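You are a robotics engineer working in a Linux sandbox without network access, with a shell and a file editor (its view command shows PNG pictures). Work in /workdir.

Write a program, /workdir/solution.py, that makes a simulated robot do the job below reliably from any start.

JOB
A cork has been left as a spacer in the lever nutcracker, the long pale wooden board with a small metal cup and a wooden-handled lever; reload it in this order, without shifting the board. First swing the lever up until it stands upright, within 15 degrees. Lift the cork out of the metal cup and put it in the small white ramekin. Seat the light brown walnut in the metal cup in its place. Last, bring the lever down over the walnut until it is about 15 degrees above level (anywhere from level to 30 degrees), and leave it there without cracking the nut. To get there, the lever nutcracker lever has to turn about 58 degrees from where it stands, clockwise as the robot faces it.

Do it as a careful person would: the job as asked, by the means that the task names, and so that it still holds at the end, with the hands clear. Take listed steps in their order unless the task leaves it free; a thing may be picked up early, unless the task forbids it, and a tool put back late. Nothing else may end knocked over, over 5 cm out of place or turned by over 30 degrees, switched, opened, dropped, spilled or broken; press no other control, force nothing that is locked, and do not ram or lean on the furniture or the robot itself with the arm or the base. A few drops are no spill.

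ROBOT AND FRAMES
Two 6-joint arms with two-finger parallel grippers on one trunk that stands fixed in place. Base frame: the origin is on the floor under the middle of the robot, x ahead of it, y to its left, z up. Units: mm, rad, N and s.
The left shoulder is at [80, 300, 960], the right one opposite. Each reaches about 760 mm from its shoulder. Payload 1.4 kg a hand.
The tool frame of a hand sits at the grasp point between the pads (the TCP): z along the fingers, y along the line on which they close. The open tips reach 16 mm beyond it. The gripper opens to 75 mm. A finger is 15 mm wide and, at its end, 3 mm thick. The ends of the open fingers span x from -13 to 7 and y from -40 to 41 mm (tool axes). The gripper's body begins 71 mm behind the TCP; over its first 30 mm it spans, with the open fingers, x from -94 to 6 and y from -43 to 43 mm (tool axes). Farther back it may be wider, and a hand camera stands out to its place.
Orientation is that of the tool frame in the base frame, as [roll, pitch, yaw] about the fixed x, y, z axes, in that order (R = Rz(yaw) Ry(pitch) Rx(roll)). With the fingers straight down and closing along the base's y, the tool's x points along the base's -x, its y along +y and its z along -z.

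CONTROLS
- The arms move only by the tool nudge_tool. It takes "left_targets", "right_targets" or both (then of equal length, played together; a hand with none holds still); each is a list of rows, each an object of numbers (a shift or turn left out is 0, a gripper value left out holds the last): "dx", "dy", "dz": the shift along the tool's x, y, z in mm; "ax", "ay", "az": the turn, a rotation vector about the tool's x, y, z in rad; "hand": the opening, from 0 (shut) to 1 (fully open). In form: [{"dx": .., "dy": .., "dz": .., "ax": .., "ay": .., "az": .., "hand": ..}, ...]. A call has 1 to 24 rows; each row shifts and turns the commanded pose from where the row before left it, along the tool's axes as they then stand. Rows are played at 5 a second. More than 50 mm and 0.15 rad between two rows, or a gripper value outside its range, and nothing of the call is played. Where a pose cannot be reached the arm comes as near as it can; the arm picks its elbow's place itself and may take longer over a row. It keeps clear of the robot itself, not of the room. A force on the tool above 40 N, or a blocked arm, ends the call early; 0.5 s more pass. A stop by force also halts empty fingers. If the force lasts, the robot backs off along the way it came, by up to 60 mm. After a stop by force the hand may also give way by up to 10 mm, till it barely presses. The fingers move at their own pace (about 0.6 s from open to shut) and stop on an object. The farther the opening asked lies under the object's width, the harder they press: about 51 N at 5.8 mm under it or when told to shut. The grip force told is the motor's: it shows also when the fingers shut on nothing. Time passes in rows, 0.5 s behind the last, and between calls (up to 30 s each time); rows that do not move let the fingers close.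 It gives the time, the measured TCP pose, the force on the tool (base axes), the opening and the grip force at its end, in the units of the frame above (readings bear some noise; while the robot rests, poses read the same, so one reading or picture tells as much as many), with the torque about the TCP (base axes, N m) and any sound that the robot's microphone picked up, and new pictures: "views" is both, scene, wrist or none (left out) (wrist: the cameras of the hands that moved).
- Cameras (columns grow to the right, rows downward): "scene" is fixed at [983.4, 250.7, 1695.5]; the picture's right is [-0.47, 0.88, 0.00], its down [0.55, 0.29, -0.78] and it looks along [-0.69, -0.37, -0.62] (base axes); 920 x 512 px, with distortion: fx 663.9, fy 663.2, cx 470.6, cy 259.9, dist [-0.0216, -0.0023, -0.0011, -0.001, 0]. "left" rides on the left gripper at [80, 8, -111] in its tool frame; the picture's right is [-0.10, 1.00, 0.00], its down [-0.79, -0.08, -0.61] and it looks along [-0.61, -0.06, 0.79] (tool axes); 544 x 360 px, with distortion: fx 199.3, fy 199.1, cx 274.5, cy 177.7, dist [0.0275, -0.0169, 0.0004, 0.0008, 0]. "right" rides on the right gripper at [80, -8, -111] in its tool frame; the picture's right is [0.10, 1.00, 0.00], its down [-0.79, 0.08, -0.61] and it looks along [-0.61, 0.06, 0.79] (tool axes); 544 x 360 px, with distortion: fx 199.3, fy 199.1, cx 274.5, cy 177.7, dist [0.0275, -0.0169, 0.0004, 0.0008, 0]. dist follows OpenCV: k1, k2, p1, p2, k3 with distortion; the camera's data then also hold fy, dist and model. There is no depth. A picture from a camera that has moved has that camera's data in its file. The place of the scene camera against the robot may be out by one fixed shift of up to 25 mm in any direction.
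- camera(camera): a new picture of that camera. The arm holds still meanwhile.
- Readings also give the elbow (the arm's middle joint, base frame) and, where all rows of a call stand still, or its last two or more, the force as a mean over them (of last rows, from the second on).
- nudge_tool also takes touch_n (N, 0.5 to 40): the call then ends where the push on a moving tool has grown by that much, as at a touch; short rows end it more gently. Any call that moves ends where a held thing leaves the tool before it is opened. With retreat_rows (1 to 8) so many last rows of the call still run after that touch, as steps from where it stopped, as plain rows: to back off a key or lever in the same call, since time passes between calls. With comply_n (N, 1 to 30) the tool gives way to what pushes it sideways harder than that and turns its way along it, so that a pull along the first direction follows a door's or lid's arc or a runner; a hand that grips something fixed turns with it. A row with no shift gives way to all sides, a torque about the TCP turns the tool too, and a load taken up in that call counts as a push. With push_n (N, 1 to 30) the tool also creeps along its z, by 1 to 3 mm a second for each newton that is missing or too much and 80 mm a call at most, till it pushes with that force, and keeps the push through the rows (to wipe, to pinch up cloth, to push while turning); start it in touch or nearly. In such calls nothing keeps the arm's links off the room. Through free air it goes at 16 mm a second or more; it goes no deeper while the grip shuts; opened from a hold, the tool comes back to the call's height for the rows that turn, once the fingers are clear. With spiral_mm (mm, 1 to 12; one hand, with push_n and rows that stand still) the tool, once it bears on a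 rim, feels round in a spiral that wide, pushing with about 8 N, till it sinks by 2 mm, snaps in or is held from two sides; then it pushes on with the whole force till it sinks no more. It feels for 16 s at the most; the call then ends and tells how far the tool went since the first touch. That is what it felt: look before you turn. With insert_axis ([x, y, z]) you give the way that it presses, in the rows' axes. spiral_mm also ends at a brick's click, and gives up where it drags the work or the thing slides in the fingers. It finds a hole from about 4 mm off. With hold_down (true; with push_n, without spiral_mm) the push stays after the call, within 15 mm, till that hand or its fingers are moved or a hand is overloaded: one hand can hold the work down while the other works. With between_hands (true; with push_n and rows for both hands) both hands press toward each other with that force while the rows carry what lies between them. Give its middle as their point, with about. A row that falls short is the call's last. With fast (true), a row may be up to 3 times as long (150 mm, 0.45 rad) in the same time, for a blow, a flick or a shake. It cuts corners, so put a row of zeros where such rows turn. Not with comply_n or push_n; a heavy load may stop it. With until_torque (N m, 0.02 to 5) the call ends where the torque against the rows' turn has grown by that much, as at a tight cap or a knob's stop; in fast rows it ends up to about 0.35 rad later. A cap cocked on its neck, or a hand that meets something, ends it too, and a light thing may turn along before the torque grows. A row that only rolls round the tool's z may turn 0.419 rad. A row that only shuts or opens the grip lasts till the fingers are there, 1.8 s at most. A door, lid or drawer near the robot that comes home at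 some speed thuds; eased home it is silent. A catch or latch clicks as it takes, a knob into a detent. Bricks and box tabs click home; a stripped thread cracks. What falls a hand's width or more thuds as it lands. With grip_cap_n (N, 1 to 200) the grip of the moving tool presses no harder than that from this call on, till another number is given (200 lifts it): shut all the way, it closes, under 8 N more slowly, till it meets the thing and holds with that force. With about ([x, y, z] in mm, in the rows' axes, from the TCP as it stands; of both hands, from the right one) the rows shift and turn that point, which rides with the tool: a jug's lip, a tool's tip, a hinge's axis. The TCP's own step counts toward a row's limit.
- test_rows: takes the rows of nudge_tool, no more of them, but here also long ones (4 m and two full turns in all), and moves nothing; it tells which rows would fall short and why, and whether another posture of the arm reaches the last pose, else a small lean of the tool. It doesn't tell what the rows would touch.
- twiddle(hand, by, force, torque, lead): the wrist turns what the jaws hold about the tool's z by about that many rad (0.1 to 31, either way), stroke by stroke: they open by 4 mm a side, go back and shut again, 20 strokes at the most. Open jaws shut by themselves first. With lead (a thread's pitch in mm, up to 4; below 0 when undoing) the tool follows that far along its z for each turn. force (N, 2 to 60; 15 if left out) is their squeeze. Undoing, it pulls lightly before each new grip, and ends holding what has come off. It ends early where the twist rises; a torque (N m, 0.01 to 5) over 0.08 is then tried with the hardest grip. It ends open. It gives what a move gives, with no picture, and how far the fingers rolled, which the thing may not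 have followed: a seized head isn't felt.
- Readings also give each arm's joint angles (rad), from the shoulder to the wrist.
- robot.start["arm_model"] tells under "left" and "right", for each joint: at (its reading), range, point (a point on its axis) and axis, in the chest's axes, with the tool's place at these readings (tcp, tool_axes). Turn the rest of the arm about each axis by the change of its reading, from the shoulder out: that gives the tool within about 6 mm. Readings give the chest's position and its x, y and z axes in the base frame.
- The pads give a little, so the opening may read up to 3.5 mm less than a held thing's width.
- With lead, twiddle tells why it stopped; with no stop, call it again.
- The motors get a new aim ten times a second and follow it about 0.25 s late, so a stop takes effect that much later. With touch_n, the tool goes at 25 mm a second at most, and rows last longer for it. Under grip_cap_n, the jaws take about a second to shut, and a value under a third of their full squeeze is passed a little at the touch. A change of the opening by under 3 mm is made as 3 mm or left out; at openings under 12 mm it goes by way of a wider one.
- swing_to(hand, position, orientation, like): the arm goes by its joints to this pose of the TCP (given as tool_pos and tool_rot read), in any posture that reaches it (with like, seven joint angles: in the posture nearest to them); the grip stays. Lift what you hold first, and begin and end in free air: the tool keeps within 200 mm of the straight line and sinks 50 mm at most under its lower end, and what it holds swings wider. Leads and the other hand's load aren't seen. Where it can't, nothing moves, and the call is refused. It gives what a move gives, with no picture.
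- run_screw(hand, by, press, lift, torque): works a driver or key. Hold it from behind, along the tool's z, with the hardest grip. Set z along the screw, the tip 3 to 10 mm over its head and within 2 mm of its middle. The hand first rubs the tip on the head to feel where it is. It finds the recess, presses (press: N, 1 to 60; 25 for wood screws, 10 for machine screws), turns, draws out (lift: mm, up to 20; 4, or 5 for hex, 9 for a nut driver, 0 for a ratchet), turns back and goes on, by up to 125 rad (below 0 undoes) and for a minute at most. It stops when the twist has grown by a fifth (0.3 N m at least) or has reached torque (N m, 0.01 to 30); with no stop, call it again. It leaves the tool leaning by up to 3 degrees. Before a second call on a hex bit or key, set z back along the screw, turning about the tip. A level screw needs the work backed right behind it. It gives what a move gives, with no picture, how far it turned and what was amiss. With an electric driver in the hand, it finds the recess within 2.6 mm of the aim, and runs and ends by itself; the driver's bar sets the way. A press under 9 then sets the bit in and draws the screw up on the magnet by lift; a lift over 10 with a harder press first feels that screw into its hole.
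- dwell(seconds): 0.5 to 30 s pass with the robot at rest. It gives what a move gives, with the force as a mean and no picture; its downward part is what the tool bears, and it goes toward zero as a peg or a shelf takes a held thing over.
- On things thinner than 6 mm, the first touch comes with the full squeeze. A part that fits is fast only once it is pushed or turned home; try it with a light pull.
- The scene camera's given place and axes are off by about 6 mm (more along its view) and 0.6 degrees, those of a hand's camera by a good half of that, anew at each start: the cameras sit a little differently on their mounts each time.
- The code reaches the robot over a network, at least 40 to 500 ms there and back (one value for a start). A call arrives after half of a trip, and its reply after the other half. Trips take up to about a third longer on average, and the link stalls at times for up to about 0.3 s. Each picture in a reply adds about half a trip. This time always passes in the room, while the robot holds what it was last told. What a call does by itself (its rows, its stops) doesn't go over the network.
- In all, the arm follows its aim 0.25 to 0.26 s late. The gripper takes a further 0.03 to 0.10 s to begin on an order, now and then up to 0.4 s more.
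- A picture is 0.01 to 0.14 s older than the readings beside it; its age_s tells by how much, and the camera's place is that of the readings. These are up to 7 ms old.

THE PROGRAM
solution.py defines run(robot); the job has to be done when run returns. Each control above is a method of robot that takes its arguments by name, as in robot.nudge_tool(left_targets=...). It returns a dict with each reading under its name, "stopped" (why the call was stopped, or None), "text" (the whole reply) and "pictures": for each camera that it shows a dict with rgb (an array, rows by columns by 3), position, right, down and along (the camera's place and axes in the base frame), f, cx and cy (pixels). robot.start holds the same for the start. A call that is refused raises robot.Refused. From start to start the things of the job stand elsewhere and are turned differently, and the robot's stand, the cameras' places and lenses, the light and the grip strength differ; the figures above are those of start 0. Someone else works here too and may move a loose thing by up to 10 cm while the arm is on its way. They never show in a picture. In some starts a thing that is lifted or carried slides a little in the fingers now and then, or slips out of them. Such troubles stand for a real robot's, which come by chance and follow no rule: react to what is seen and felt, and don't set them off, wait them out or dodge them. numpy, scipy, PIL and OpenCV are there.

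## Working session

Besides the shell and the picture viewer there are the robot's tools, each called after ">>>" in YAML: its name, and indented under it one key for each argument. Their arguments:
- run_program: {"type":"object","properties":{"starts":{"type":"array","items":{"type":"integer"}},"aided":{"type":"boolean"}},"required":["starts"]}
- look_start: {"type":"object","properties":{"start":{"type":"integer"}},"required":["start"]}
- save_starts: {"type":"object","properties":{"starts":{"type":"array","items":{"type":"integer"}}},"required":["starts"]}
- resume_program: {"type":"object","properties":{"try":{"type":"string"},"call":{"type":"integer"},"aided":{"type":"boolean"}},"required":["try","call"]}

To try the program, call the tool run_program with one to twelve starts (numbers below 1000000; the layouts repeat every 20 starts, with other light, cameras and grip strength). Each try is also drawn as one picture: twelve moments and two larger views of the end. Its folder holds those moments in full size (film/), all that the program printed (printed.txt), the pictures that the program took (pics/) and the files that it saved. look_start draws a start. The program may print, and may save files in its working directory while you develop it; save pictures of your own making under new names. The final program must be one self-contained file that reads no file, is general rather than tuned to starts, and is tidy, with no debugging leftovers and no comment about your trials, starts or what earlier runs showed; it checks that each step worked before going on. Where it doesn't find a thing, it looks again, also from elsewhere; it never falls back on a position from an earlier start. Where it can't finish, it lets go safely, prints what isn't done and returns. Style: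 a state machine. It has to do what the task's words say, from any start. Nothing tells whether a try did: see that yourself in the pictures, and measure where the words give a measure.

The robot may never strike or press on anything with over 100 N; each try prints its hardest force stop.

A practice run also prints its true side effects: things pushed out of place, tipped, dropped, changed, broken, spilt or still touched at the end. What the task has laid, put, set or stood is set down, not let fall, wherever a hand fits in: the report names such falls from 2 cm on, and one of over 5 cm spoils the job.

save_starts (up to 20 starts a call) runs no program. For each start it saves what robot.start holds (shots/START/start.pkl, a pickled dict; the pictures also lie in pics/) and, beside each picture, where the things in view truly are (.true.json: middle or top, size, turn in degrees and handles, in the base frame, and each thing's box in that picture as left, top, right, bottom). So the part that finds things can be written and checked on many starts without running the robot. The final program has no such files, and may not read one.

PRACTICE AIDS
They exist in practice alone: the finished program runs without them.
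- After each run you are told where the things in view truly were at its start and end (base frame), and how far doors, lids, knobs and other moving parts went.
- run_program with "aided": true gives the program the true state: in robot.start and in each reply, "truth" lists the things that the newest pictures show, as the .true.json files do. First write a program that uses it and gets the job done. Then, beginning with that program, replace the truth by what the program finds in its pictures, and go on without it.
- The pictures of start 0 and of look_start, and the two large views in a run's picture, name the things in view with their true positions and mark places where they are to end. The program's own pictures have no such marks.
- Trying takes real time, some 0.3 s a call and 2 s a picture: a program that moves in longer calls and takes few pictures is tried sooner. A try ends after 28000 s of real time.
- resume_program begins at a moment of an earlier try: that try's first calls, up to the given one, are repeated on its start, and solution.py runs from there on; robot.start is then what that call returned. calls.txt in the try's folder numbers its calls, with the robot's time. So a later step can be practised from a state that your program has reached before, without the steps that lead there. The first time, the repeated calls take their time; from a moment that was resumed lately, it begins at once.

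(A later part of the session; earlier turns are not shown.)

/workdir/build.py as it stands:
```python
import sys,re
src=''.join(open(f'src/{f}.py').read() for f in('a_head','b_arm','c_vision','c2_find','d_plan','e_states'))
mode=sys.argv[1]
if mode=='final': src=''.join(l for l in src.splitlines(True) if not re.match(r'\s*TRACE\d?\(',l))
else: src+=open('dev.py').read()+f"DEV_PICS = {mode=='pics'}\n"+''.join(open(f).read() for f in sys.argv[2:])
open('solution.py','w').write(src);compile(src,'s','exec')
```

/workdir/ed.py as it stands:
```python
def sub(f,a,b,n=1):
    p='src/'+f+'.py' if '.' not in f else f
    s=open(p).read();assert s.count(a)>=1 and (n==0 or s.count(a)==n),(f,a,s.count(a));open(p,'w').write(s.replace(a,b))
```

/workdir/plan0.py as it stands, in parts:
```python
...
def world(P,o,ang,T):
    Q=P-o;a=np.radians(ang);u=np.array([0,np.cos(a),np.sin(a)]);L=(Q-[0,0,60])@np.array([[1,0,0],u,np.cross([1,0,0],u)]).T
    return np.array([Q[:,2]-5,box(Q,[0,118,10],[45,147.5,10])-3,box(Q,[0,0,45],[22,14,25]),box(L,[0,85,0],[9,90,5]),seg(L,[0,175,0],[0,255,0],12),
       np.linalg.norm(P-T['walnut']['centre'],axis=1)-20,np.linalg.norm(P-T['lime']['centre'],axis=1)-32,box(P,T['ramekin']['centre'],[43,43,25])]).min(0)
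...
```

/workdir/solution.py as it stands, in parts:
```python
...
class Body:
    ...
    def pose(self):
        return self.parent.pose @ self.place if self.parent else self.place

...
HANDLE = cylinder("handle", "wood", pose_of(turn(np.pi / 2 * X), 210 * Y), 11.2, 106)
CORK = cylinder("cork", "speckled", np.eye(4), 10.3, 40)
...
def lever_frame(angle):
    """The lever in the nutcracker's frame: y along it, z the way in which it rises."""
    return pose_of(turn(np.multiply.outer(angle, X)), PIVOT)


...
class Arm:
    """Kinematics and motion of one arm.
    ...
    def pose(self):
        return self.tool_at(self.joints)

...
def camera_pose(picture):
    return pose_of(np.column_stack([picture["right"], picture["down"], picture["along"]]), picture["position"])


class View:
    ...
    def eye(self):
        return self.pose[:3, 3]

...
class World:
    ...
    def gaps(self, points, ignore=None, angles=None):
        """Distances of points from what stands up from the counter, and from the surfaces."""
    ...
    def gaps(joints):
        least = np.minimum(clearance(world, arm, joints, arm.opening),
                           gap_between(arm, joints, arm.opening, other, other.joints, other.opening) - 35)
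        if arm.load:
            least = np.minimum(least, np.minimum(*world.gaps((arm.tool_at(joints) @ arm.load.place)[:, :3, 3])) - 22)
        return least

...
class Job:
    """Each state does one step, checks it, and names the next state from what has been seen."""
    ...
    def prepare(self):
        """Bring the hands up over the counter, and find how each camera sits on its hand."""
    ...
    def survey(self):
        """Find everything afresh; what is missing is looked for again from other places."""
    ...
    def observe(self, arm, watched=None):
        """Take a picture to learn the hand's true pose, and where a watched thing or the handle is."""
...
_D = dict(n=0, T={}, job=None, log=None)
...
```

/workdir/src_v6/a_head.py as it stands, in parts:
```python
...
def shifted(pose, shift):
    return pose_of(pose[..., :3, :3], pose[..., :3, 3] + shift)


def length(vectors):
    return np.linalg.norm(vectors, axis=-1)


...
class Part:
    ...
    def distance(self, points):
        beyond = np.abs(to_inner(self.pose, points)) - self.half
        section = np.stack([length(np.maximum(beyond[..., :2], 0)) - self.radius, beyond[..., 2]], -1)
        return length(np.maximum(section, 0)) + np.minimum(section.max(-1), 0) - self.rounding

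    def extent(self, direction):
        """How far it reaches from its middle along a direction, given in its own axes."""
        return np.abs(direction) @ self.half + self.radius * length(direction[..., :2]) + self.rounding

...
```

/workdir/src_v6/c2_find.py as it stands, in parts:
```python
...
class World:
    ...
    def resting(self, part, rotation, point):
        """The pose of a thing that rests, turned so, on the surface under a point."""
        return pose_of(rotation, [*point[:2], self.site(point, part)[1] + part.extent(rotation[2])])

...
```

```bash
cd /workdir && cat > t_replay.py <<'EOF'
import sys, json, pickle, glob, cv2, numpy as np
import solution as S
from solution import *
d='runs/021_start230007/pics/'
def load(n):
    j=json.load(open(d+n+'.json')); j['rgb']=cv2.imread(d+n+'.png')[...,::-1].copy(); return j
recs=[]
with open('runs/029_start230007/data.pkl','rb') as f:
    while True:
        try: recs.append(pickle.load(f))
        except EOFError: break
r0=recs[0][1]
class R: start=r0
job=Job(R); S._D['job']=job; S._D['log']=sys.stdout; S._D['T']=recs[3][2]
rig=job.rig
mounts={a.side: np.linalg.inv(a.read_pose)@camera_pose(r0['pictures'][a.side]) for a in rig.arms}
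nums=iter(sorted({f.split('/')[-1][:3] for f in glob.glob(d+'*.png')})[1:])
def nudge(**kw):
    if 'views' not in kw: return rig.reading
    n=next(nums); r=dict(rig.reading); r['pictures']={}
    for f in glob.glob(d+n+'_*.png'):
        side=f.split('_')[-1][:-4]; p=r['pictures'][side]=load(n+'_'+side)
        if side!='scene':
            T=camera_pose(p)@np.linalg.inv(mounts[side]); r[side+'_tool_pos']=T[:3,3]; r[side+'_tool_rot']=Rotation.from_matrix(T[:3,:3]).as_euler('xyz')
    r['t']=int(n); rig.reading=r; return r
rig.nudge=nudge
Arm.follow=lambda *a:None
def travel(s,arm,pose): arm.local_error=np.eye(4)
Job.travel=travel
import os; os.makedirs('v/rp',exist_ok=True); d=os.path.abspath(d)+'/'; os.chdir('v/rp')
job.prepare(); job.survey()
L,Rr=rig.arms
rig.reading['left_width']=0.3; L.local_error=np.eye(4); job.observe(L,HANDLE); next(nums)
rig.reading['right_width']=52; Rr.local_error=np.eye(4); job.observe(Rr,HANDLE)
for _ in range(5): next(nums)
job.world.lever.place=lever_frame(np.radians(93)); job.observe(L,HANDLE)
rig.reading['right_tool_pos']=[330,-360,1150]
rig.reading['left_width']=31.9; L.local_error=np.eye(4); job.observe(L,CORK)
pickle.dump((job.world.things[CORK].pose),open('c.pkl','wb'))
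try: job.observe(L,CORK)
except Setback as e: print(e)
w=job.world; print(w.cup, w.things[CORK].pose[:3,3], w.gaps(w.things[CORK].pose[:3,3],CORK))
EOF
export OMP_NUM_THREADS=1 OPENBLAS_NUM_THREADS=1; python t_replay.py | tail -32 | cut -c1-200
```

```text
[16] mount [-4.2  1.9  1. ]
[16] mount [ 1.9 -4.3  2.4]
[23]     .. ramekin counter [545.2 146.5 934.2] 0.87
[23]     .. ramekin counter [545.1 146.5 934.2] 0.87
[23]     .. ramekin counter [631.3 243.  934.9] 0.34
[23] match ramekin [545.2 146.5 934.2] 0.87
[23]     .. walnut counter [ 420.4 -186.5  925.9] 0.90
[23]     .. brown 1.00
[23]     .. walnut counter [ 420.3 -186.5  925.9] 0.90
[23]     .. walnut counter [ 420.3 -186.5  925.9] 0.90
[23] match walnut [ 420.4 -186.5  925.9] 0.90
[23]   o05 ERR pivot [-1.9 -4.6  2.7] lever 0.53 cork [-3.2 -4.7  2.5] ramekin [-1.6 -5.   1.2] walnut [-2.4 -6.4  1.8] yaw 0.78 clutter [ 520.2 -449.1  932.7]r31 [ 0.4  1.   0.9  0.3  0.4 -0.3] [-0.5
[28] board left 0.97 82 [-0.6 -7.1  7.1] [-1.  -0.  -0.4] lever 29.23
[28]   o06 ERR pivot [-1.9 -4.6  2.7] lever -0.77 cork [-3.2 -4.7  2.5] ramekin [-1.6 -5.   1.2] walnut [-2.4 -6.4  1.8]
[40] board right 0.99 37 [-12.   -2.5  -1. ] [-0.9  0.2 -1.1] lever 29.97
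[40]   o07 ERR pivot [-1.9 -4.6  2.7] lever -0.03 cork [-3.2 -4.7  2.5] ramekin [-1.6 -5.   1.2] walnut [-2.4 -6.4  1.8]
[75] board left 0.99 93 [ 1.  -0.8 -0. ] [ 0.1 -0.2  0.2] lever 93.49
[75]   o08 ERR pivot [-1.9 -4.6  2.7] lever 63.49 cork [-3.2 -4.7  2.5] ramekin [-1.6 -5.   1.2] walnut [-2.4 -6.4  1.8]
[81] board left 0.99 34 [1.6 0.7 1.8] [-1.3  0.1 -0.2] lever 93.04
[81]     .. cork board [ 564.6 -177.9  957.6] 0.68
[81] match cork None 0.00
[81]     .. cork counter [ 606. -252.  923.] 0.15
[81]     .. cork counter [ 603.2 -256.4  922.9] 0.44
[81]     .. cork counter [ 603.2 -256.4  922.9] 0.44
[81] match cork None 0.00
[81]   o09 ERR pivot [-1.9 -4.6  2.7] lever 63.49 cork [-3.2 -4.7  2.5] ramekin [-1.6 -5.   1.2] walnut [-2.4 -6.4  1.8]Traceback (most recent call last):
  File "/workdir/t_replay.py", line 38, in <module>
    rig.reading['left_width']=31.9; L.local_error=np.eye(4); job.observe(L,CORK)
                                                             ~~~~~~~~~~~^^^^^^^^
  File "/workdir/solution.py", line 1455, in observe
    raise Setback(f"the {watched.name} is not where it was")
solution.Setback: the cork is not where it was
```

```bash
cd /workdir && python - <<'EOF'
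from ed import sub
sub('c2_find', '''        return abs(rested[2] - pose[2, 3]) < 8 and room > 0.75 * min(part.extent(X), part.extent(Z))
''', '''        return expected or (abs(rested[2] - pose[2, 3]) < 8 and room > 0.75 * min(part.extent(X), part.extent(Z)))
''')
sub('c2_find', '''    elif length(shift) < 22:
        # A mottled or glaring outline tells the bearing well, but not the distance.
        thing.place = shifted(thing.place, -0.9 * (shift @ sight) * sight)
''', '''    elif length(shift) < 28:
        # A mottled or glaring outline tells the bearing well, but not the distance.
        thing.place = world.resting(part, thing.pose[:3, :3], thing.pose[:3, 3] - 0.9 * (shift @ sight) * sight)
''')
sub('e_states', '''hanging[2, 3], -5)''', '''hanging[2, 3], 0 if site == "cup" else -5)''')
EOF
python build.py dev
cat >> t_replay.py <<'EOF'
job.cork_left_in=None
Job.rest=lambda *a:None
for _ in range(2):
    job.survey()
    L.local_error=np.eye(4)
    for _ in range(2):
        try: job.observe(L,CORK)
        except Setback as e: print(e)
EOF
export OMP_NUM_THREADS=1 OPENBLAS_NUM_THREADS=1; python t_replay.py | sed -n '/^\[81/,$p' | cut -c1-160
```

```text
[81] board left 0.99 34 [1.6 0.7 1.8] [-1.3  0.1 -0.2] lever 93.04
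[81]     .. cork board [ 564.6 -177.9  957.6] 0.68
[81]     .. brown 0.99
[81] match cork [ 564.6 -177.9  957.6] 0.68
[81]   o09 ERR pivot [-1.9 -4.6  2.7] lever 63.49 cork [-3.2 -6.8  2.7] ramekin [-1.6 -5.   1.2] walnut [-2.4 -6.4  1.8]
[89] board left 1.00 25 [ 0.6 -0.1  0.5] [-0.2  0.3 -0.1] lever 92.08
[89]     .. cork board [ 565.6 -178.5  957.5] 0.67
[89]     .. brown 1.00
[89] match cork [ 565.6 -178.5  957.5] 0.67
[89]   o10 ERR pivot [-1.9 -4.6  2.7] lever 63.49 cork [-1.9 -8.2  2.8] ramekin [-1.6 -5.   1.2] walnut [-2.4 -6.4  1.8]
[ 557.6 -160.6  937.7] [ 558.1 -164.2  957.8] (np.float64(21.53294017541878), np.float64(22.801523508548655))
[96]     .. ramekin counter [544.7 144.9 932.4] 0.86
[96]     .. ramekin counter [544.6 144.9 932.4] 0.86
[96]     .. ramekin counter [ 669.9 -224.5  933.1] 0.36
[96] match ramekin [544.6 144.9 932.4] 0.86
[96]     .. walnut counter [ 418.6 -189.1  924.7] 0.95
[96]     .. brown 1.00
[96]     .. walnut counter [ 418.6 -189.1  924.7] 0.95
[96]     .. walnut counter [ 418.6 -189.1  924.7] 0.95
[96]     .. brown 1.00
[96] match walnut [ 418.6 -189.1  924.7] 0.95
[96]   o15 ERR pivot [-2.9 -3.8 -0.6] lever 64.19 ramekin [-3.6 -4.1 -0.6] walnut [-4.6 -7.2  0.7] yaw 0.48 clutter [ 518.4 -447.9  929.4]r30 [-0.4  1.  -0.1  1
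[100] board left 1.00 113 [-1.2 -0.6  0.7] [0.1 0.4 0.1] lever 95.28
[100]     .. ramekin ramekin [543.3 145.2 933.1] 0.82
[100] match ramekin [543.3 145.2 933.1] 0.82
[100]   o16 ERR pivot [-2.9 -3.8 -0.6] lever 64.19 ramekin [-4.7 -3.7  0. ] walnut [-4.6 -7.2  0.7]
[100] mouth 0.74 252.30 0.00
[103] board right 0.89 112 [-3.5 -0.9 -4.7] [-0.4 -0.3 -0.1] lever 93.84
[103]   o17 ERR pivot [-2.9 -3.8 -0.6] lever 64.19 ramekin [-4.7 -3.7  0. ] walnut [-4.6 -7.2  0.7]
[103]     .. cork cup [ 554.4 -160.2  954.5] 0.91
[103]     .. brown 0.99
[103]     .. cork cup [ 554.4 -160.1  954.6] 0.91
[103]     .. cork board [ 594.3 -148.6  919.6] 0.41
[103] match cork [ 554.4 -160.2  954.5] 0.91
[103]   o23 ERR pivot [-2.9 -3.8 -0.6] lever 64.19 ramekin [-4.7 -3.7  0. ] walnut [-4.6 -7.2  0.7] cork [-5.6 -4.2 -0.5] yaw 0.48 clutter [ 518.4 -447.9  929.4
[109] board left 0.97 37 [ 0.8  0.5 -0.1] [-0.3  0.5 -0.3] lever 92.46
[109]     .. cork cup [ 559.6 -165.   954.7] 0.66
[109]     .. brown 0.96
[109] match cork [ 559.6 -165.   954.7] 0.66
[109]   o24 ERR pivot [-2.9 -3.8 -0.6] lever 64.19 ramekin [-4.7 -3.7  0. ] walnut [-4.6 -7.2  0.7] cork [-3.2 -3.6 -0.5]
[117] board left 0.96 27 [0.5 0.3 0.7] [-0.1  0.1 -0.4] lever 92.57
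[117]     .. cork board [ 563.7 -177.7  954.4] 0.70
[117]     .. brown 1.00
[117] match cork [ 563.7 -177.7  954.4] 0.70
[117]   o25 ERR pivot [-2.9 -3.8 -0.6] lever 64.19 ramekin [-4.7 -3.7  0. ] walnut [-4.6 -7.2  0.7] cork [-4.2 -6.3 -0.5]
[124]     .. ramekin counter [543.3 144.6 932.3] 0.87
[124]     .. ramekin counter [543.3 144.6 932.3] 0.87
[124]     .. ramekin counter [628.  244.1 933. ] 0.34
[124] match ramekin [543.3 144.6 932.3] 0.87
[124]     .. walnut counter [ 417.  -189.8  924.8] 0.89
[124]     .. brown 1.00
[124]     .. walnut counter [ 417.  -189.8  924.8] 0.89
[124]     .. walnut counter [ 417.  -189.7  924.8] 0.89
[124] match walnut [ 417.  -189.8  924.8] 0.89
[124]   o30 ERR pivot [-4.  -4.1 -0.6] lever 64.16 ramekin [-5.  -4.4 -0.8] walnut [-6.3 -8.   0.9] yaw 0.61 clutter [ 518.2 -449.2  929.4]r30 [-0.3  1.2 -0.4  
[128] board left 1.00 113 [-1.6 -1.1 -0.2] [0.2 0.2 0.1] lever 95.25
[128]     .. ramekin ramekin [542.  145.1 932.8] 0.86
[128] match ramekin [542.  145.1 932.8] 0.86
[128]   o31 ERR pivot [-4.  -4.1 -0.6] lever 64.16 ramekin [-5.9 -4.1 -0.3] walnut [-6.3 -8.   0.9]
[128] mouth 0.74 251.66 0.00
[131] board right 0.91 112 [-2.7 -0.5 -2.8] [-0.3  0.1 -0. ] lever 93.50
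[131]   o32 ERR pivot [-4.  -4.1 -0.6] lever 64.16 ramekin [-5.9 -4.1 -0.3] walnut [-6.3 -8.   0.9]
[131]     .. cork cup [ 553.1 -160.5  954.5] 0.88
[131]     .. brown 0.99
[131]     .. cork cup [ 553.  -160.5  954.6] 0.88
[131]     .. cork board [ 599.3 -149.1  919.5] 0.52
[131] match cork [ 553.1 -160.5  954.5] 0.88
[131]   o38 ERR pivot [-4.  -4.1 -0.6] lever 64.16 ramekin [-5.9 -4.1 -0.3] walnut [-6.3 -8.   0.9] cork [-6.9 -4.5 -0.5] yaw 0.61 clutter [ 518.2 -449.2  929.4
[136] board left 0.90 50 [-1.4  1.6  0.7] [-0.6  0.8  0.2] lever 93.57
[136]     .. cork cup [ 560.4 -164.8  954.4] 0.73
[136]     .. brown 0.98
[136] match cork [ 560.4 -164.8  954.4] 0.73
[136]   o39 ERR pivot [-4.  -4.1 -0.6] lever 64.16 ramekin [-5.9 -4.1 -0.3] walnut [-6.3 -8.   0.9] cork [-5.  -3.7 -0.6]
[139] board left 0.95 42 [ 0.5 -2.5  0.3] [-0.6  0.3  0.1] lever 93.51
[139]     .. cork cup [ 558.6 -163.5  953.7] 0.73
[139]     .. brown 1.00
[139] match cork [ 558.6 -163.5  953.7] 0.73
[139]   o40 ERR pivot [-4.  -4.1 -0.6] lever 64.16 ramekin [-5.9 -4.1 -0.3] walnut [-6.3 -8.   0.9] cork [-4.9 -4.3 -0.5]
```

>>> run_program:
  starts: [3001,3009,3012,3014,3017,3002]
  aided: true

```text
start 3001: the program ran to its end; ended at 378 s after 203 calls; force stops 0; side effects: none; picture: runs/030_start3001/film.png
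truly, at the start (base frame, mm): lever nutcracker lever middle [560.0, 86.0, 1046.0], turned to -30.0 degrees (shut -95.0, open 6.0); bottle cork middle [560.0, -8.0, 955.0], turned 90.0 degrees; ramekin middle [646.0, 284.0, 933.0], turned 170.0 degrees; walnut middle [475.0, 32.0, 924.0], turned -92.0 degrees; nutcracker cup top [560.0, -8.0, 935.0], turned -180.0 degrees; lime middle [520.0, -300.0, 933.0], turned 90.0 degrees; top baking drawer middle [587.0, 450.0, 781.0], slid to 0.0 (shut 0.0, open 430.0); lever nutcracker middle [560.0, 72.0, 945.0], turned -180.0 degrees; bench cloth middle [498.0, 622.0, 911.0], its own corners [[607.0, 529.0, 911.0], [592.0, 726.0, 911.0], [394.0, 712.0, 911.0], [409.0, 515.0, 911.0]], 100% lying open; juice glass middle [690.0, -310.0, 953.0], turned 90.0 degrees; kitchen scale tare button middle [684.0, 395.0, 929.0], slid to -0.0 (shut 0.0, open 2.0); third baking drawer middle [586.0, 450.0, 636.0], slid to 0.0 (shut 0.0, open 430.0); medium mixing bowl middle [552.0, -327.0, 557.0], turned -94.0 degrees; bowl cupboard right door middle [390.0, -499.0, 511.0], turned to 0.0 degrees (shut 0.0, open 95.0); bowl cupboard left door middle [390.0, -101.0, 511.0], turned to 0.0 degrees (shut 0.0, open 95.0)
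truly, at the end (base frame, mm): lever nutcracker lever middle [560.0, 102.0, 1008.0], turned to -14.6 degrees (shut -95.0, open 6.0); bottle cork middle [658.0, 284.0, 934.0], turned 160.0 degrees; ramekin middle [646.0, 284.0, 933.0], turned 170.0 degrees; walnut middle [566.0, -9.0, 950.0], turned 8.0 degrees; nutcracker cup top [561.0, -8.0, 935.0], turned -180.0 degrees; lime middle [520.0, -300.0, 933.0], turned 90.0 degrees; lever nutcracker middle [561.0, 72.0, 945.0], turned -180.0 degrees; juice glass middle [690.0, -310.0, 953.0], turned 90.0 degrees; hand coffee mill crank middle [801.0, 160.0, 1108.0], turned to -0.0 degrees (shut 0.0, open 360.0)
truly, parts that move: lever nutcracker lever turns from -95 (shut) to 6 (open) degrees: -30 at the start, -94.6 to -14.6 on the way, -14.6 at the end; top baking drawer slides from 0 (shut) to 430 (open) mm: 0 at the start, 0 to 0 on the way, 0 at the end; kitchen scale tare button slides from 0 (shut) to 2 (open) mm: -0 at the start, -0 to -0 on the way, -0 at the end; third baking drawer slides from 0 (shut) to 430 (open) mm: 0 at the start, 0 to 0 on the way, 0 at the end; bowl cupboard right door turns from 0 (shut) to 95 (open) degrees: 0 at the start, 0 to 0 on the way, 0 at the end; bowl cupboard left door turns from 0 (shut) to 95 (open) degrees: 0 at the start, 0 to 0 on the way, 0 at the end; hand coffee mill crank turns from 0 (shut) to 360 (open) degrees: -0 at the start, -0 to -0 on the way, -0 at the end

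start 3009: the program ran to its end; ended at 359 s after 203 calls; force stops 0; side effects: none; picture: runs/030_start3009/film.png
truly, at the start (base frame, mm): lever nutcracker lever middle [560.0, 86.0, 1046.0], turned to -29.8 degrees (shut -95.0, open 6.0); bottle cork middle [560.0, -8.0, 955.0], turned 90.0 degrees; ramekin middle [431.0, 278.0, 933.0], turned -112.0 degrees; walnut middle [475.0, -69.0, 924.0], turned -19.0 degrees; nutcracker cup top [560.0, -8.0, 935.0], turned 180.0 degrees; lime middle [520.0, -300.0, 933.0], turned 90.0 degrees; top baking drawer middle [587.0, 450.0, 781.0], slid to 0.0 (shut 0.0, open 430.0); bench cloth middle [498.0, 622.0, 911.0], its own corners [[607.0, 529.0, 911.0], [592.0, 726.0, 911.0], [394.0, 712.0, 911.0], [409.0, 515.0, 911.0]], 100% lying open; juice glass middle [690.0, -310.0, 953.0], turned 90.0 degrees; third baking drawer middle [586.0, 450.0, 636.0], slid to 0.0 (shut 0.0, open 430.0); kitchen scale tare button middle [684.0, 395.0, 929.0], slid to -0.0 (shut 0.0, open 2.0); lever nutcracker middle [560.0, 72.0, 945.0], turned 180.0 degrees; medium mixing bowl middle [552.0, -327.0, 557.0], turned -94.0 degrees; bowl cupboard right door middle [390.0, -499.0, 511.0], turned to 0.0 degrees (shut 0.0, open 95.0); bowl cupboard left door middle [390.0, -101.0, 511.0], turned to 0.0 degrees (shut 0.0, open 95.0)
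truly, at the end (base frame, mm): lever nutcracker lever middle [560.0, 102.0, 1009.0], turned to -14.9 degrees (shut -95.0, open 6.0); bottle cork middle [438.0, 277.0, 934.0], turned 159.0 degrees; ramekin middle [431.0, 278.0, 933.0], turned -113.0 degrees; walnut middle [564.0, -6.0, 949.0], turned 2.0 degrees; nutcracker cup top [560.0, -8.0, 935.0], turned -180.0 degrees; lime middle [520.0, -300.0, 933.0], turned 90.0 degrees; lever nutcracker middle [560.0, 73.0, 945.0], turned -180.0 degrees; juice glass middle [690.0, -310.0, 953.0], turned 90.0 degrees; hand coffee mill crank middle [801.0, 160.0, 1108.0], turned to -0.0 degrees (shut 0.0, open 360.0)
truly, parts that move: lever nutcracker lever turns from -95 (shut) to 6 (open) degrees: -29.8 at the start, -94.7 to -14.9 on the way, -14.9 at the end; top baking drawer slides from 0 (shut) to 430 (open) mm: 0 at the start, 0 to 0 on the way, 0 at the end; third baking drawer slides from 0 (shut) to 430 (open) mm: 0 at the start, 0 to 0 on the way, 0 at the end; kitchen scale tare button slides from 0 (shut) to 2 (open) mm: -0 at the start, -0 to -0 on the way, -0 at the end; bowl cupboard right door turns from 0 (shut) to 95 (open) degrees: 0 at the start, 0 to 0 on the way, 0 at the end; bowl cupboard left door turns from 0 (shut) to 95 (open) degrees: 0 at the start, 0 to 0 on the way, 0 at the end; hand coffee mill crank turns from 0 (shut) to 360 (open) degrees: -0 at the start, -0 to -0 on the way, -0 at the end

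start 3012: the program ran to its end; ended at 344 s after 201 calls; force stops 0; side effects: none; picture: runs/030_start3012/film.png
truly, at the start (base frame, mm): lever nutcracker lever middle [560.0, -48.0, 1046.0], turned to -29.9 degrees (shut -95.0, open 6.0); bottle cork middle [560.0, -142.0, 955.0], turned 90.0 degrees; ramekin middle [466.0, 196.0, 933.0], turned -40.0 degrees; walnut middle [430.0, -326.0, 924.0], turned -88.0 degrees; nutcracker cup top [560.0, -142.0, 935.0], turned 180.0 degrees; lime middle [520.0, -434.0, 933.0], turned 90.0 degrees; top baking drawer middle [587.0, 450.0, 781.0], slid to 0.0 (shut 0.0, open 430.0); lever nutcracker middle [560.0, -62.0, 945.0], turned 180.0 degrees; bench cloth middle [498.0, 622.0, 911.0], its own corners [[607.0, 529.0, 911.0], [592.0, 726.0, 911.0], [394.0, 712.0, 911.0], [409.0, 515.0, 911.0]], 100% lying open; kitchen scale tare button middle [684.0, 395.0, 929.0], slid to -0.0 (shut 0.0, open 2.0); third baking drawer middle [586.0, 450.0, 636.0], slid to 0.0 (shut 0.0, open 430.0); medium mixing bowl middle [552.0, -327.0, 557.0], turned -94.0 degrees; juice glass middle [690.0, -444.0, 953.0], turned 90.0 degrees; bowl cupboard right door middle [390.0, -499.0, 511.0], turned to 0.0 degrees (shut 0.0, open 95.0); bowl cupboard left door middle [390.0, -101.0, 511.0], turned to 0.0 degrees (shut 0.0, open 95.0)
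truly, at the end (base frame, mm): lever nutcracker lever middle [560.0, -34.0, 1016.0], turned to -17.6 degrees (shut -95.0, open 6.0); bottle cork middle [464.0, 198.0, 934.0], turned 107.0 degrees; ramekin middle [466.0, 196.0, 933.0], turned -40.0 degrees; walnut middle [564.0, -144.0, 950.0], turned 1.0 degrees; nutcracker cup top [560.0, -142.0, 935.0], turned 180.0 degrees; lever nutcracker middle [560.0, -62.0, 945.0], turned 180.0 degrees; lime middle [520.0, -434.0, 933.0], turned 90.0 degrees; hand coffee mill crank middle [801.0, 160.0, 1108.0], turned to -0.0 degrees (shut 0.0, open 360.0)
truly, parts that move: lever nutcracker lever turns from -95 (shut) to 6 (open) degrees: -29.9 at the start, -94.8 to -17.6 on the way, -17.6 at the end; top baking drawer slides from 0 (shut) to 430 (open) mm: 0 at the start, 0 to 0 on the way, 0 at the end; kitchen scale tare button slides from 0 (shut) to 2 (open) mm: -0 at the start, -0 to -0 on the way, -0 at the end; third baking drawer slides from 0 (shut) to 430 (open) mm: 0 at the start, 0 to 0 on the way, 0 at the end; bowl cupboard right door turns from 0 (shut) to 95 (open) degrees: 0 at the start, 0 to 0 on the way, 0 at the end; bowl cupboard left door turns from 0 (shut) to 95 (open) degrees: 0 at the start, 0 to 0 on the way, 0 at the end; hand coffee mill crank turns from 0 (shut) to 360 (open) degrees: -0 at the start, -0 to -0 on the way, -0 at the end; lever orange press lever turns from -80 (shut) to 16 (open) degrees: -80 at the start, -80 to -80 on the way, -80 at the end

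start 3014: the program ran to its end; ended at 381 s after 209 calls; force stops 0; side effects: none; picture: runs/030_start3014/film.png
truly, at the start (base frame, mm): lever nutcracker lever middle [510.0, 86.0, 1046.0], turned to -29.9 degrees (shut -95.0, open 6.0); bottle cork middle [510.0, -8.0, 955.0], turned 90.0 degrees; ramekin middle [545.0, 375.0, 933.0], turned 92.0 degrees; walnut middle [378.0, -133.0, 924.0], turned 92.0 degrees; nutcracker cup top [510.0, -8.0, 935.0], turned 180.0 degrees; lime middle [470.0, -300.0, 933.0], turned 90.0 degrees; lever nutcracker middle [510.0, 72.0, 945.0], turned 180.0 degrees; bench cloth middle [448.0, 622.0, 911.0], its own corners [[557.0, 529.0, 911.0], [542.0, 726.0, 911.0], [344.0, 712.0, 911.0], [359.0, 515.0, 911.0]], 100% lying open; top baking drawer middle [537.0, 450.0, 781.0], slid to 0.0 (shut 0.0, open 430.0); coffee mill drawer middle [728.0, 230.0, 950.0], turned -90.0 degrees; juice glass middle [640.0, -310.0, 953.0], turned 90.0 degrees; kitchen scale middle [720.0, 450.0, 919.0], turned -90.0 degrees
truly, at the end (base frame, mm): lever nutcracker lever middle [510.0, 100.0, 1013.0], turned to -16.7 degrees (shut -95.0, open 6.0); bottle cork middle [562.0, 377.0, 934.0], turned 179.0 degrees; ramekin middle [545.0, 375.0, 933.0], turned 92.0 degrees; walnut middle [513.0, -9.0, 949.0], turned 145.0 degrees; nutcracker cup top [510.0, -8.0, 935.0], turned -180.0 degrees; lime middle [470.0, -300.0, 933.0], turned 90.0 degrees; lever nutcracker middle [510.0, 72.0, 945.0], turned -180.0 degrees; juice glass middle [640.0, -310.0, 953.0], turned 90.0 degrees; hand coffee mill crank middle [751.0, 160.0, 1108.0], turned to -0.0 degrees (shut 0.0, open 360.0); kitchen scale tare button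 middle [634.0, 395.0, 929.0], slid to -0.0 (shut 0.0, open 2.0); coffee mill drawer middle [728.0, 230.0, 950.0], turned -90.0 degrees; hand coffee mill middle [750.0, 230.0, 995.0], turned -90.0 degrees
truly, parts that move: lever nutcracker lever turns from -95 (shut) to 6 (open) degrees: -29.9 at the start, -94.8 to -16.7 on the way, -16.7 at the end; top baking drawer slides from 0 (shut) to 430 (open) mm: 0 at the start, 0 to 0 on the way, 0 at the end; hand coffee mill crank turns from 0 (shut) to 360 (open) degrees: -0 at the start, -0 to -0 on the way, -0 at the end; kitchen scale tare button slides from 0 (shut) to 2 (open) mm: -0 at the start, -0 to -0 on the way, -0 at the end; third baking drawer slides from 0 (shut) to 430 (open) mm: 0 at the start, 0 to 0 on the way, 0 at the end; stand mixer beater turns from 0 (shut) to 180 (open) degrees: 0 at the start, 0 to 0 on the way, 0 at the end; bowl cupboard left door turns from 0 (shut) to 95 (open) degrees: 0 at the start, 0 to 0 on the way, 0 at the end

start 3017: the program ran to its end; ended at 425 s after 263 calls; force stops 0; side effects: none; picture: runs/030_start3017/film.png
truly, at the start (base frame, mm): lever nutcracker lever middle [660.0, -62.0, 1046.0], turned to -30.0 degrees (shut -95.0, open 6.0); bottle cork middle [660.0, -156.0, 955.0], turned 90.0 degrees; ramekin middle [578.0, 213.0, 933.0], turned -138.0 degrees; walnut middle [570.0, -296.0, 924.0], turned -124.0 degrees; nutcracker cup top [660.0, -156.0, 935.0], turned 180.0 degrees; lime middle [620.0, -448.0, 933.0], turned 90.0 degrees; lever nutcracker middle [660.0, -76.0, 945.0], turned 180.0 degrees; top baking drawer middle [687.0, 450.0, 781.0], slid to 0.0 (shut 0.0, open 430.0); bench cloth middle [598.0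, 622.0, 911.0], its own corners [[707.0, 529.0, 911.0], [692.0, 726.0, 911.0], [494.0, 712.0, 911.0], [509.0, 515.0, 911.0]], 100% lying open; kitchen scale tare button middle [784.0, 395.0, 929.0], slid to -0.0 (shut 0.0, open 2.0); third baking drawer middle [686.0, 450.0, 636.0], slid to 0.0 (shut 0.0, open 430.0); medium mixing bowl middle [652.0, -327.0, 557.0], turned -94.0 degrees; juice glass middle [790.0, -458.0, 953.0], turned 90.0 degrees; bowl cupboard left door middle [490.0, -101.0, 511.0], turned to 0.0 degrees (shut 0.0, open 95.0); bowl cupboard right door middle [490.0, -499.0, 511.0], turned to 0.0 degrees (shut 0.0, open 95.0)
truly, at the end (base frame, mm): lever nutcracker lever middle [660.0, -49.0, 1018.0], turned to -18.7 degrees (shut -95.0, open 6.0); bottle cork middle [584.0, 211.0, 934.0], turned -179.0 degrees; ramekin middle [578.0, 213.0, 933.0], turned -138.0 degrees; walnut middle [662.0, -156.0, 949.0], turned -80.0 degrees; nutcracker cup top [660.0, -156.0, 935.0], turned 180.0 degrees; lever nutcracker middle [660.0, -76.0, 945.0], turned 180.0 degrees; lime middle [620.0, -448.0, 933.0], turned 90.0 degrees
truly, parts that move: lever nutcracker lever turns from -95 (shut) to 6 (open) degrees: -30 at the start, -94.5 to -18.7 on the way, -18.7 at the end; top baking drawer slides from 0 (shut) to 430 (open) mm: 0 at the start, 0 to 0 on the way, 0 at the end; kitchen scale tare button slides from 0 (shut) to 2 (open) mm: -0 at the start, -0 to -0 on the way, -0 at the end; third baking drawer slides from 0 (shut) to 430 (open) mm: 0 at the start, 0 to 0 on the way, 0 at the end; bowl cupboard left door turns from 0 (shut) to 95 (open) degrees: 0 at the start, 0 to 0 on the way, 0 at the end; bowl cupboard right door turns from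 0 (shut) to 95 (open) degrees: 0 at the start, 0 to 0 on the way, 0 at the end; hand coffee mill crank turns from 0 (shut) to 360 (open) degrees: -0 at the start, -0 to -0 on the way, -0 at the end; lever orange press lever turns from -80 (shut) to 16 (open) degrees: -80 at the start, -80 to -80 on the way, -80 at the end

start 3002: the program ran to its end; ended at 366 s after 197 calls; force stops 0; side effects: none; picture: runs/030_start3002/film.png
truly, at the start (base frame, mm): lever nutcracker lever middle [560.0, -14.0, 1046.0], turned to -29.9 degrees (shut -95.0, open 6.0); bottle cork middle [560.0, -108.0, 955.0], turned 90.0 degrees; ramekin middle [579.0, 296.0, 933.0], turned -114.0 degrees; walnut middle [498.0, -267.0, 924.0], turned 19.0 degrees; nutcracker cup top [560.0, -108.0, 935.0], turned 180.0 degrees; lime middle [520.0, -400.0, 933.0], turned 90.0 degrees; bench cloth middle [498.0, 522.0, 911.0], its own corners [[607.0, 429.0, 911.0], [592.0, 626.0, 911.0], [394.0, 612.0, 911.0], [409.0, 415.0, 911.0]], 100% lying open; top baking drawer middle [587.0, 350.0, 781.0], slid to 0.0 (shut 0.0, open 430.0); lever nutcracker middle [560.0, -28.0, 945.0], turned 180.0 degrees; third baking drawer middle [586.0, 350.0, 636.0], slid to 0.0 (shut 0.0, open 430.0); kitchen scale tare button middle [684.0, 295.0, 929.0], slid to -0.0 (shut 0.0, open 2.0); bowl cupboard left door middle [390.0, -201.0, 511.0], turned to 0.0 degrees (shut 0.0, open 95.0); juice glass middle [690.0, -410.0, 953.0], turned 90.0 degrees
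truly, at the end (base frame, mm): lever nutcracker lever middle [560.0, 0.0, 1014.0], turned to -17.1 degrees (shut -95.0, open 6.0); bottle cork middle [588.0, 296.0, 934.0], turned 122.0 degrees; ramekin middle [579.0, 296.0, 933.0], turned -114.0 degrees; walnut middle [563.0, -110.0, 951.0], turned 98.0 degrees; nutcracker cup top [560.0, -108.0, 935.0], turned 180.0 degrees; lime middle [520.0, -400.0, 933.0], turned 90.0 degrees; lever nutcracker middle [560.0, -28.0, 945.0], turned 180.0 degrees; kitchen scale tare button middle [684.0, 295.0, 929.0], slid to -0.0 (shut 0.0, open 2.0); bench cloth middle [498.0, 522.0, 911.0], its own corners [[607.0, 429.0, 911.0], [592.0, 626.0, 911.0], [394.0, 612.0, 911.0], [409.0, 415.0, 911.0]], 100% lying open; juice glass middle [690.0, -410.0, 953.0], turned 90.0 degrees
truly, parts that move: lever nutcracker lever turns from -95 (shut) to 6 (open) degrees: -29.9 at the start, -94.9 to -17.1 on the way, -17.1 at the end; top baking drawer slides from 0 (shut) to 430 (open) mm: 0 at the start, 0 to 0 on the way, 0 at the end; third baking drawer slides from 0 (shut) to 430 (open) mm: 0 at the start, 0 to 0 on the way, 0 at the end; kitchen scale tare button slides from 0 (shut) to 2 (open) mm: -0 at the start, -0 to -0 on the way, -0 at the end; bowl cupboard left door turns from 0 (shut) to 95 (open) degrees: 0 at the start, 0 to 0 on the way, 0 at the end; hand coffee mill crank turns from 0 (shut) to 360 (open) degrees: -0 at the start, -0 to -0 on the way, -0 at the end; stand mixer beater turns from 0 (shut) to 180 (open) degrees: 0 at the start, 0 to 0 on the way, 0 at the end
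```

```bash
cd /workdir && for s in 3001 3009 3012 3014 3017 3002; do echo == $s; ./lg $s | grep SETBACK; ./lg $s | sed -n '/pick walnut/,/LOWER_LEVER/p' | grep -E '\] (at|gripped|correction|down|released)' | sed 's/cork=[^w]*//' | cut -c1-150; done
```

```text
== 3001
[231] at left [ 0.5 -0.3  0.7] pinch [468.9  31.9 924.6] w 52.70 [2.0, -2.0, -0.7] walnut=[475.0, 32.0, 924.0]/22
[233] gripped left [ 0.2 -0.   1.3] pinch [468.7  32.2 925.3] w 35.40 [-2.7, 2.4, 0.7] walnut=[474.0, 32.0, 924.0]/22
[249] correction [-0.   0.5  0.7] [-1.5  0.4  8. ] [ 0.1 -0.8 -0.5]
[261] down left [ 0.6 -0.1  2.3] pinch [557.7 -11.6 954.9] w 35.40 [6.1, -3.4, 3.7] walnut=[564.0, -4.0, 951.0]/24
[263] released left [ 3.1 -0.8  4.4] pinch [560.2 -12.2 957. ] w 43.20 [4.3, -3.1, 1.3] walnut=[566.0, -11.0, 950.0]/3
== 3009
[217] at left [ 0.  -0.7  6. ] pinch [470.2 -69.9 925.5] w 52.80 [-7.0, 5.1, 5.7] walnut=[475.0, -69.0, 924.0]/22
[219] gripped left [-1.  -0.2  2.7] pinch [469.1 -69.4 922.2] w 31.80 [-1.6, 2.4, 5.9] walnut=[473.0, -68.0, 924.0]/31
[237] correction [ 0.4 -1.7  0.2] [-3.6  0.9  7.1] [ 0.2 -0.8 -0.5]
[253] down left [ 1.3 -0.7  1.6] pinch [559.9 -10.8 950.7] w 31.80 [5.9, -2.9, 2.9] walnut=[563.0, -6.0, 952.0]/20
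[255] released left [ 5.3 -1.1  4.5] pinch [564.1 -11.2 953.6] w 39.80 [0.3, -0.5, 0.5] walnut=[566.0, -7.0, 950.0]/22
== 3012
[211] at right [ 0.3 -0.7 -0.4] pinch [ 425.7 -326.4  925.6] w 52.50 [0.1, -0.5, -0.8] walnut=[430.0, -326.0, 924.0]/22
[213] gripped right [ 0.6 -0.4 -0.1] pinch [ 426.  -326.1  925.9] w 33.20 [-1.9, 1.0, -0.3] walnut=[430.0, -324.0, 924.0]/21
[230] correction [1.4 0.  0.7] [-2.   1.7  7.2] [ 0.3 -0.8 -0.5]
[240] down right [1.6 0.9 1.2] pinch [ 562.  -141.7  954.7] w 33.20 [4.3, 3.1, 3.0] walnut=[562.0, -140.0, 954.0]/11
[241] released right [4.9 1.6 3.9] pinch [ 565.4 -141.1  957.4] w 41.20 [3.4, 1.7, 2.1] walnut=[566.0, -142.0, 951.0]/8
== 3014
[233] at right [ 0.8 -0.2 -0. ] pinch [ 377.8 -138.1  927.6] w 52.50 [2.0, 0.5, -1.1] walnut=[378.0, -133.0, 924.0]/22
[236] gripped right [1.4 0.1 1. ] pinch [ 378.4 -137.8  928.5] w 31.90 [-1.3, -0.4, 0.4] walnut=[377.0, -132.0, 924.0]/23
[253] correction [2. 2. 0.] [-0.   1.7  6. ] [ 0.3 -0.8 -0.5]
[267] down right [ 1.  -0.   0.9] pinch [515.4 -10.5 956.2] w 31.90 [4.7, 5.4, 2.4] walnut=[511.0, -7.0, 950.0]/56
[269] released right [3.3 1.2 3.1] pinch [517.9  -9.2 958.3] w 39.80 [3.0, 2.9, 3.3] walnut=[513.0, -9.0, 949.0]/36
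== 3017
[290] at right [-0.  -0.1  1.6] pinch [ 565.9 -294.5  926.6] w 52.80 [-6.0, -1.0, -0.1] walnut=[570.0, -296.0, 924.0]/22
[292] gripped right [ 1.9  1.5 -0.1] pinch [ 567.9 -292.8  924.9] w 30.40 [-1.4, -0.2, 1.3] walnut=[571.0, -296.0, 924.0]/22
[308] correction [-1.5  2.6  0. ] [0.9 0.1 7.7] [ 0.6 -0.7 -0.4]
[320] down right [-0.5  0.4  1.1] pinch [ 653.8 -153.6  953.3] w 30.40 [7.7, 4.0, 1.1] walnut=[659.0, -154.0, 951.0]/29
[321] released right [1.4 1.1 5. ] pinch [ 655.7 -152.9  957.2] w 39.50 [1.1, 0.1, -0.5] walnut=[662.0, -156.0, 949.0]/34
== 3002
[210] at right [ 0.1  0.1 -0.4] pinch [ 496.6 -268.8  925.4] w 52.50 [6.3, 0.8, 0.4] walnut=[498.0, -267.0, 924.0]/22
[212] gripped right [-0.9  0.4 -0.3] pinch [ 495.6 -268.6  925.4] w 29.80 [3.5, 0.3, 0.0] walnut=[498.0, -267.0, 924.0]/22
[235] correction [-0.1 -1.1  0. ] [-3.1 -0.1  7.1] [ 0.3 -0.8 -0.5]
[251] down right [1.7 0.6 1.4] pinch [ 562.5 -108.7  953.6] w 29.80 [4.7, 3.1, 4.0] walnut=[561.0, -106.0, 952.0]/46
[253] released right [5.5 0.9 4.2] pinch [ 566.3 -108.4  956.4] w 39.50 [4.6, 3.0, 2.5] walnut=[564.0, -110.0, 951.0]/27
```

```bash
cd /workdir && python build.py final && python tidy.py && cp solution.py final_v2.py && diff final_v1.py final_v2.py; grep -nE 'TRACE|truth|open\(|pickle|imwrite' solution.py; wc -l solution.py
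```

```text
1615 lines
803c803
<         return abs(rested[2] - pose[2, 3]) < 8 and room > 0.75 * min(part.extent(X), part.extent(Z))
---
>         return expected or (abs(rested[2] - pose[2, 3]) < 8 and room > 0.75 * min(part.extent(X), part.extent(Z)))
912c912
<     elif length(shift) < 22:
---
>     elif length(shift) < 28:
914c914
<         thing.place = shifted(thing.place, -0.9 * (shift @ sight) * sight)
---
>         thing.place = world.resting(part, thing.pose[:3, :3], thing.pose[:3, 3] - 0.9 * (shift @ sight) * sight)
1017a1018,1020
> # How high over its surface a lying thing is pinched, and a cork that stands on end.
> PINCH_HEIGHTS = {"counter": 12.5, "board": 12.5, "cup": 16.0, "ramekin": 20.0}
> STANDING_PINCH_HEIGHT = 34.0
1037c1040
<     height = 34 if stands(part, pose) else 20 if site == "ramekin" else max(part.extent(X), 13.5)
---
>     height = STANDING_PINCH_HEIGHT if stands(part, pose) else PINCH_HEIGHTS[site]
1502c1505
<         correction[2] = max(surface + part.extent(hanging[2, :3]) - hanging[2, 3], -5)
---
>         correction[2] = max(surface + part.extent(hanging[2, :3]) - hanging[2, 3], 0 if site == "cup" else -5)
1614 solution.py
```

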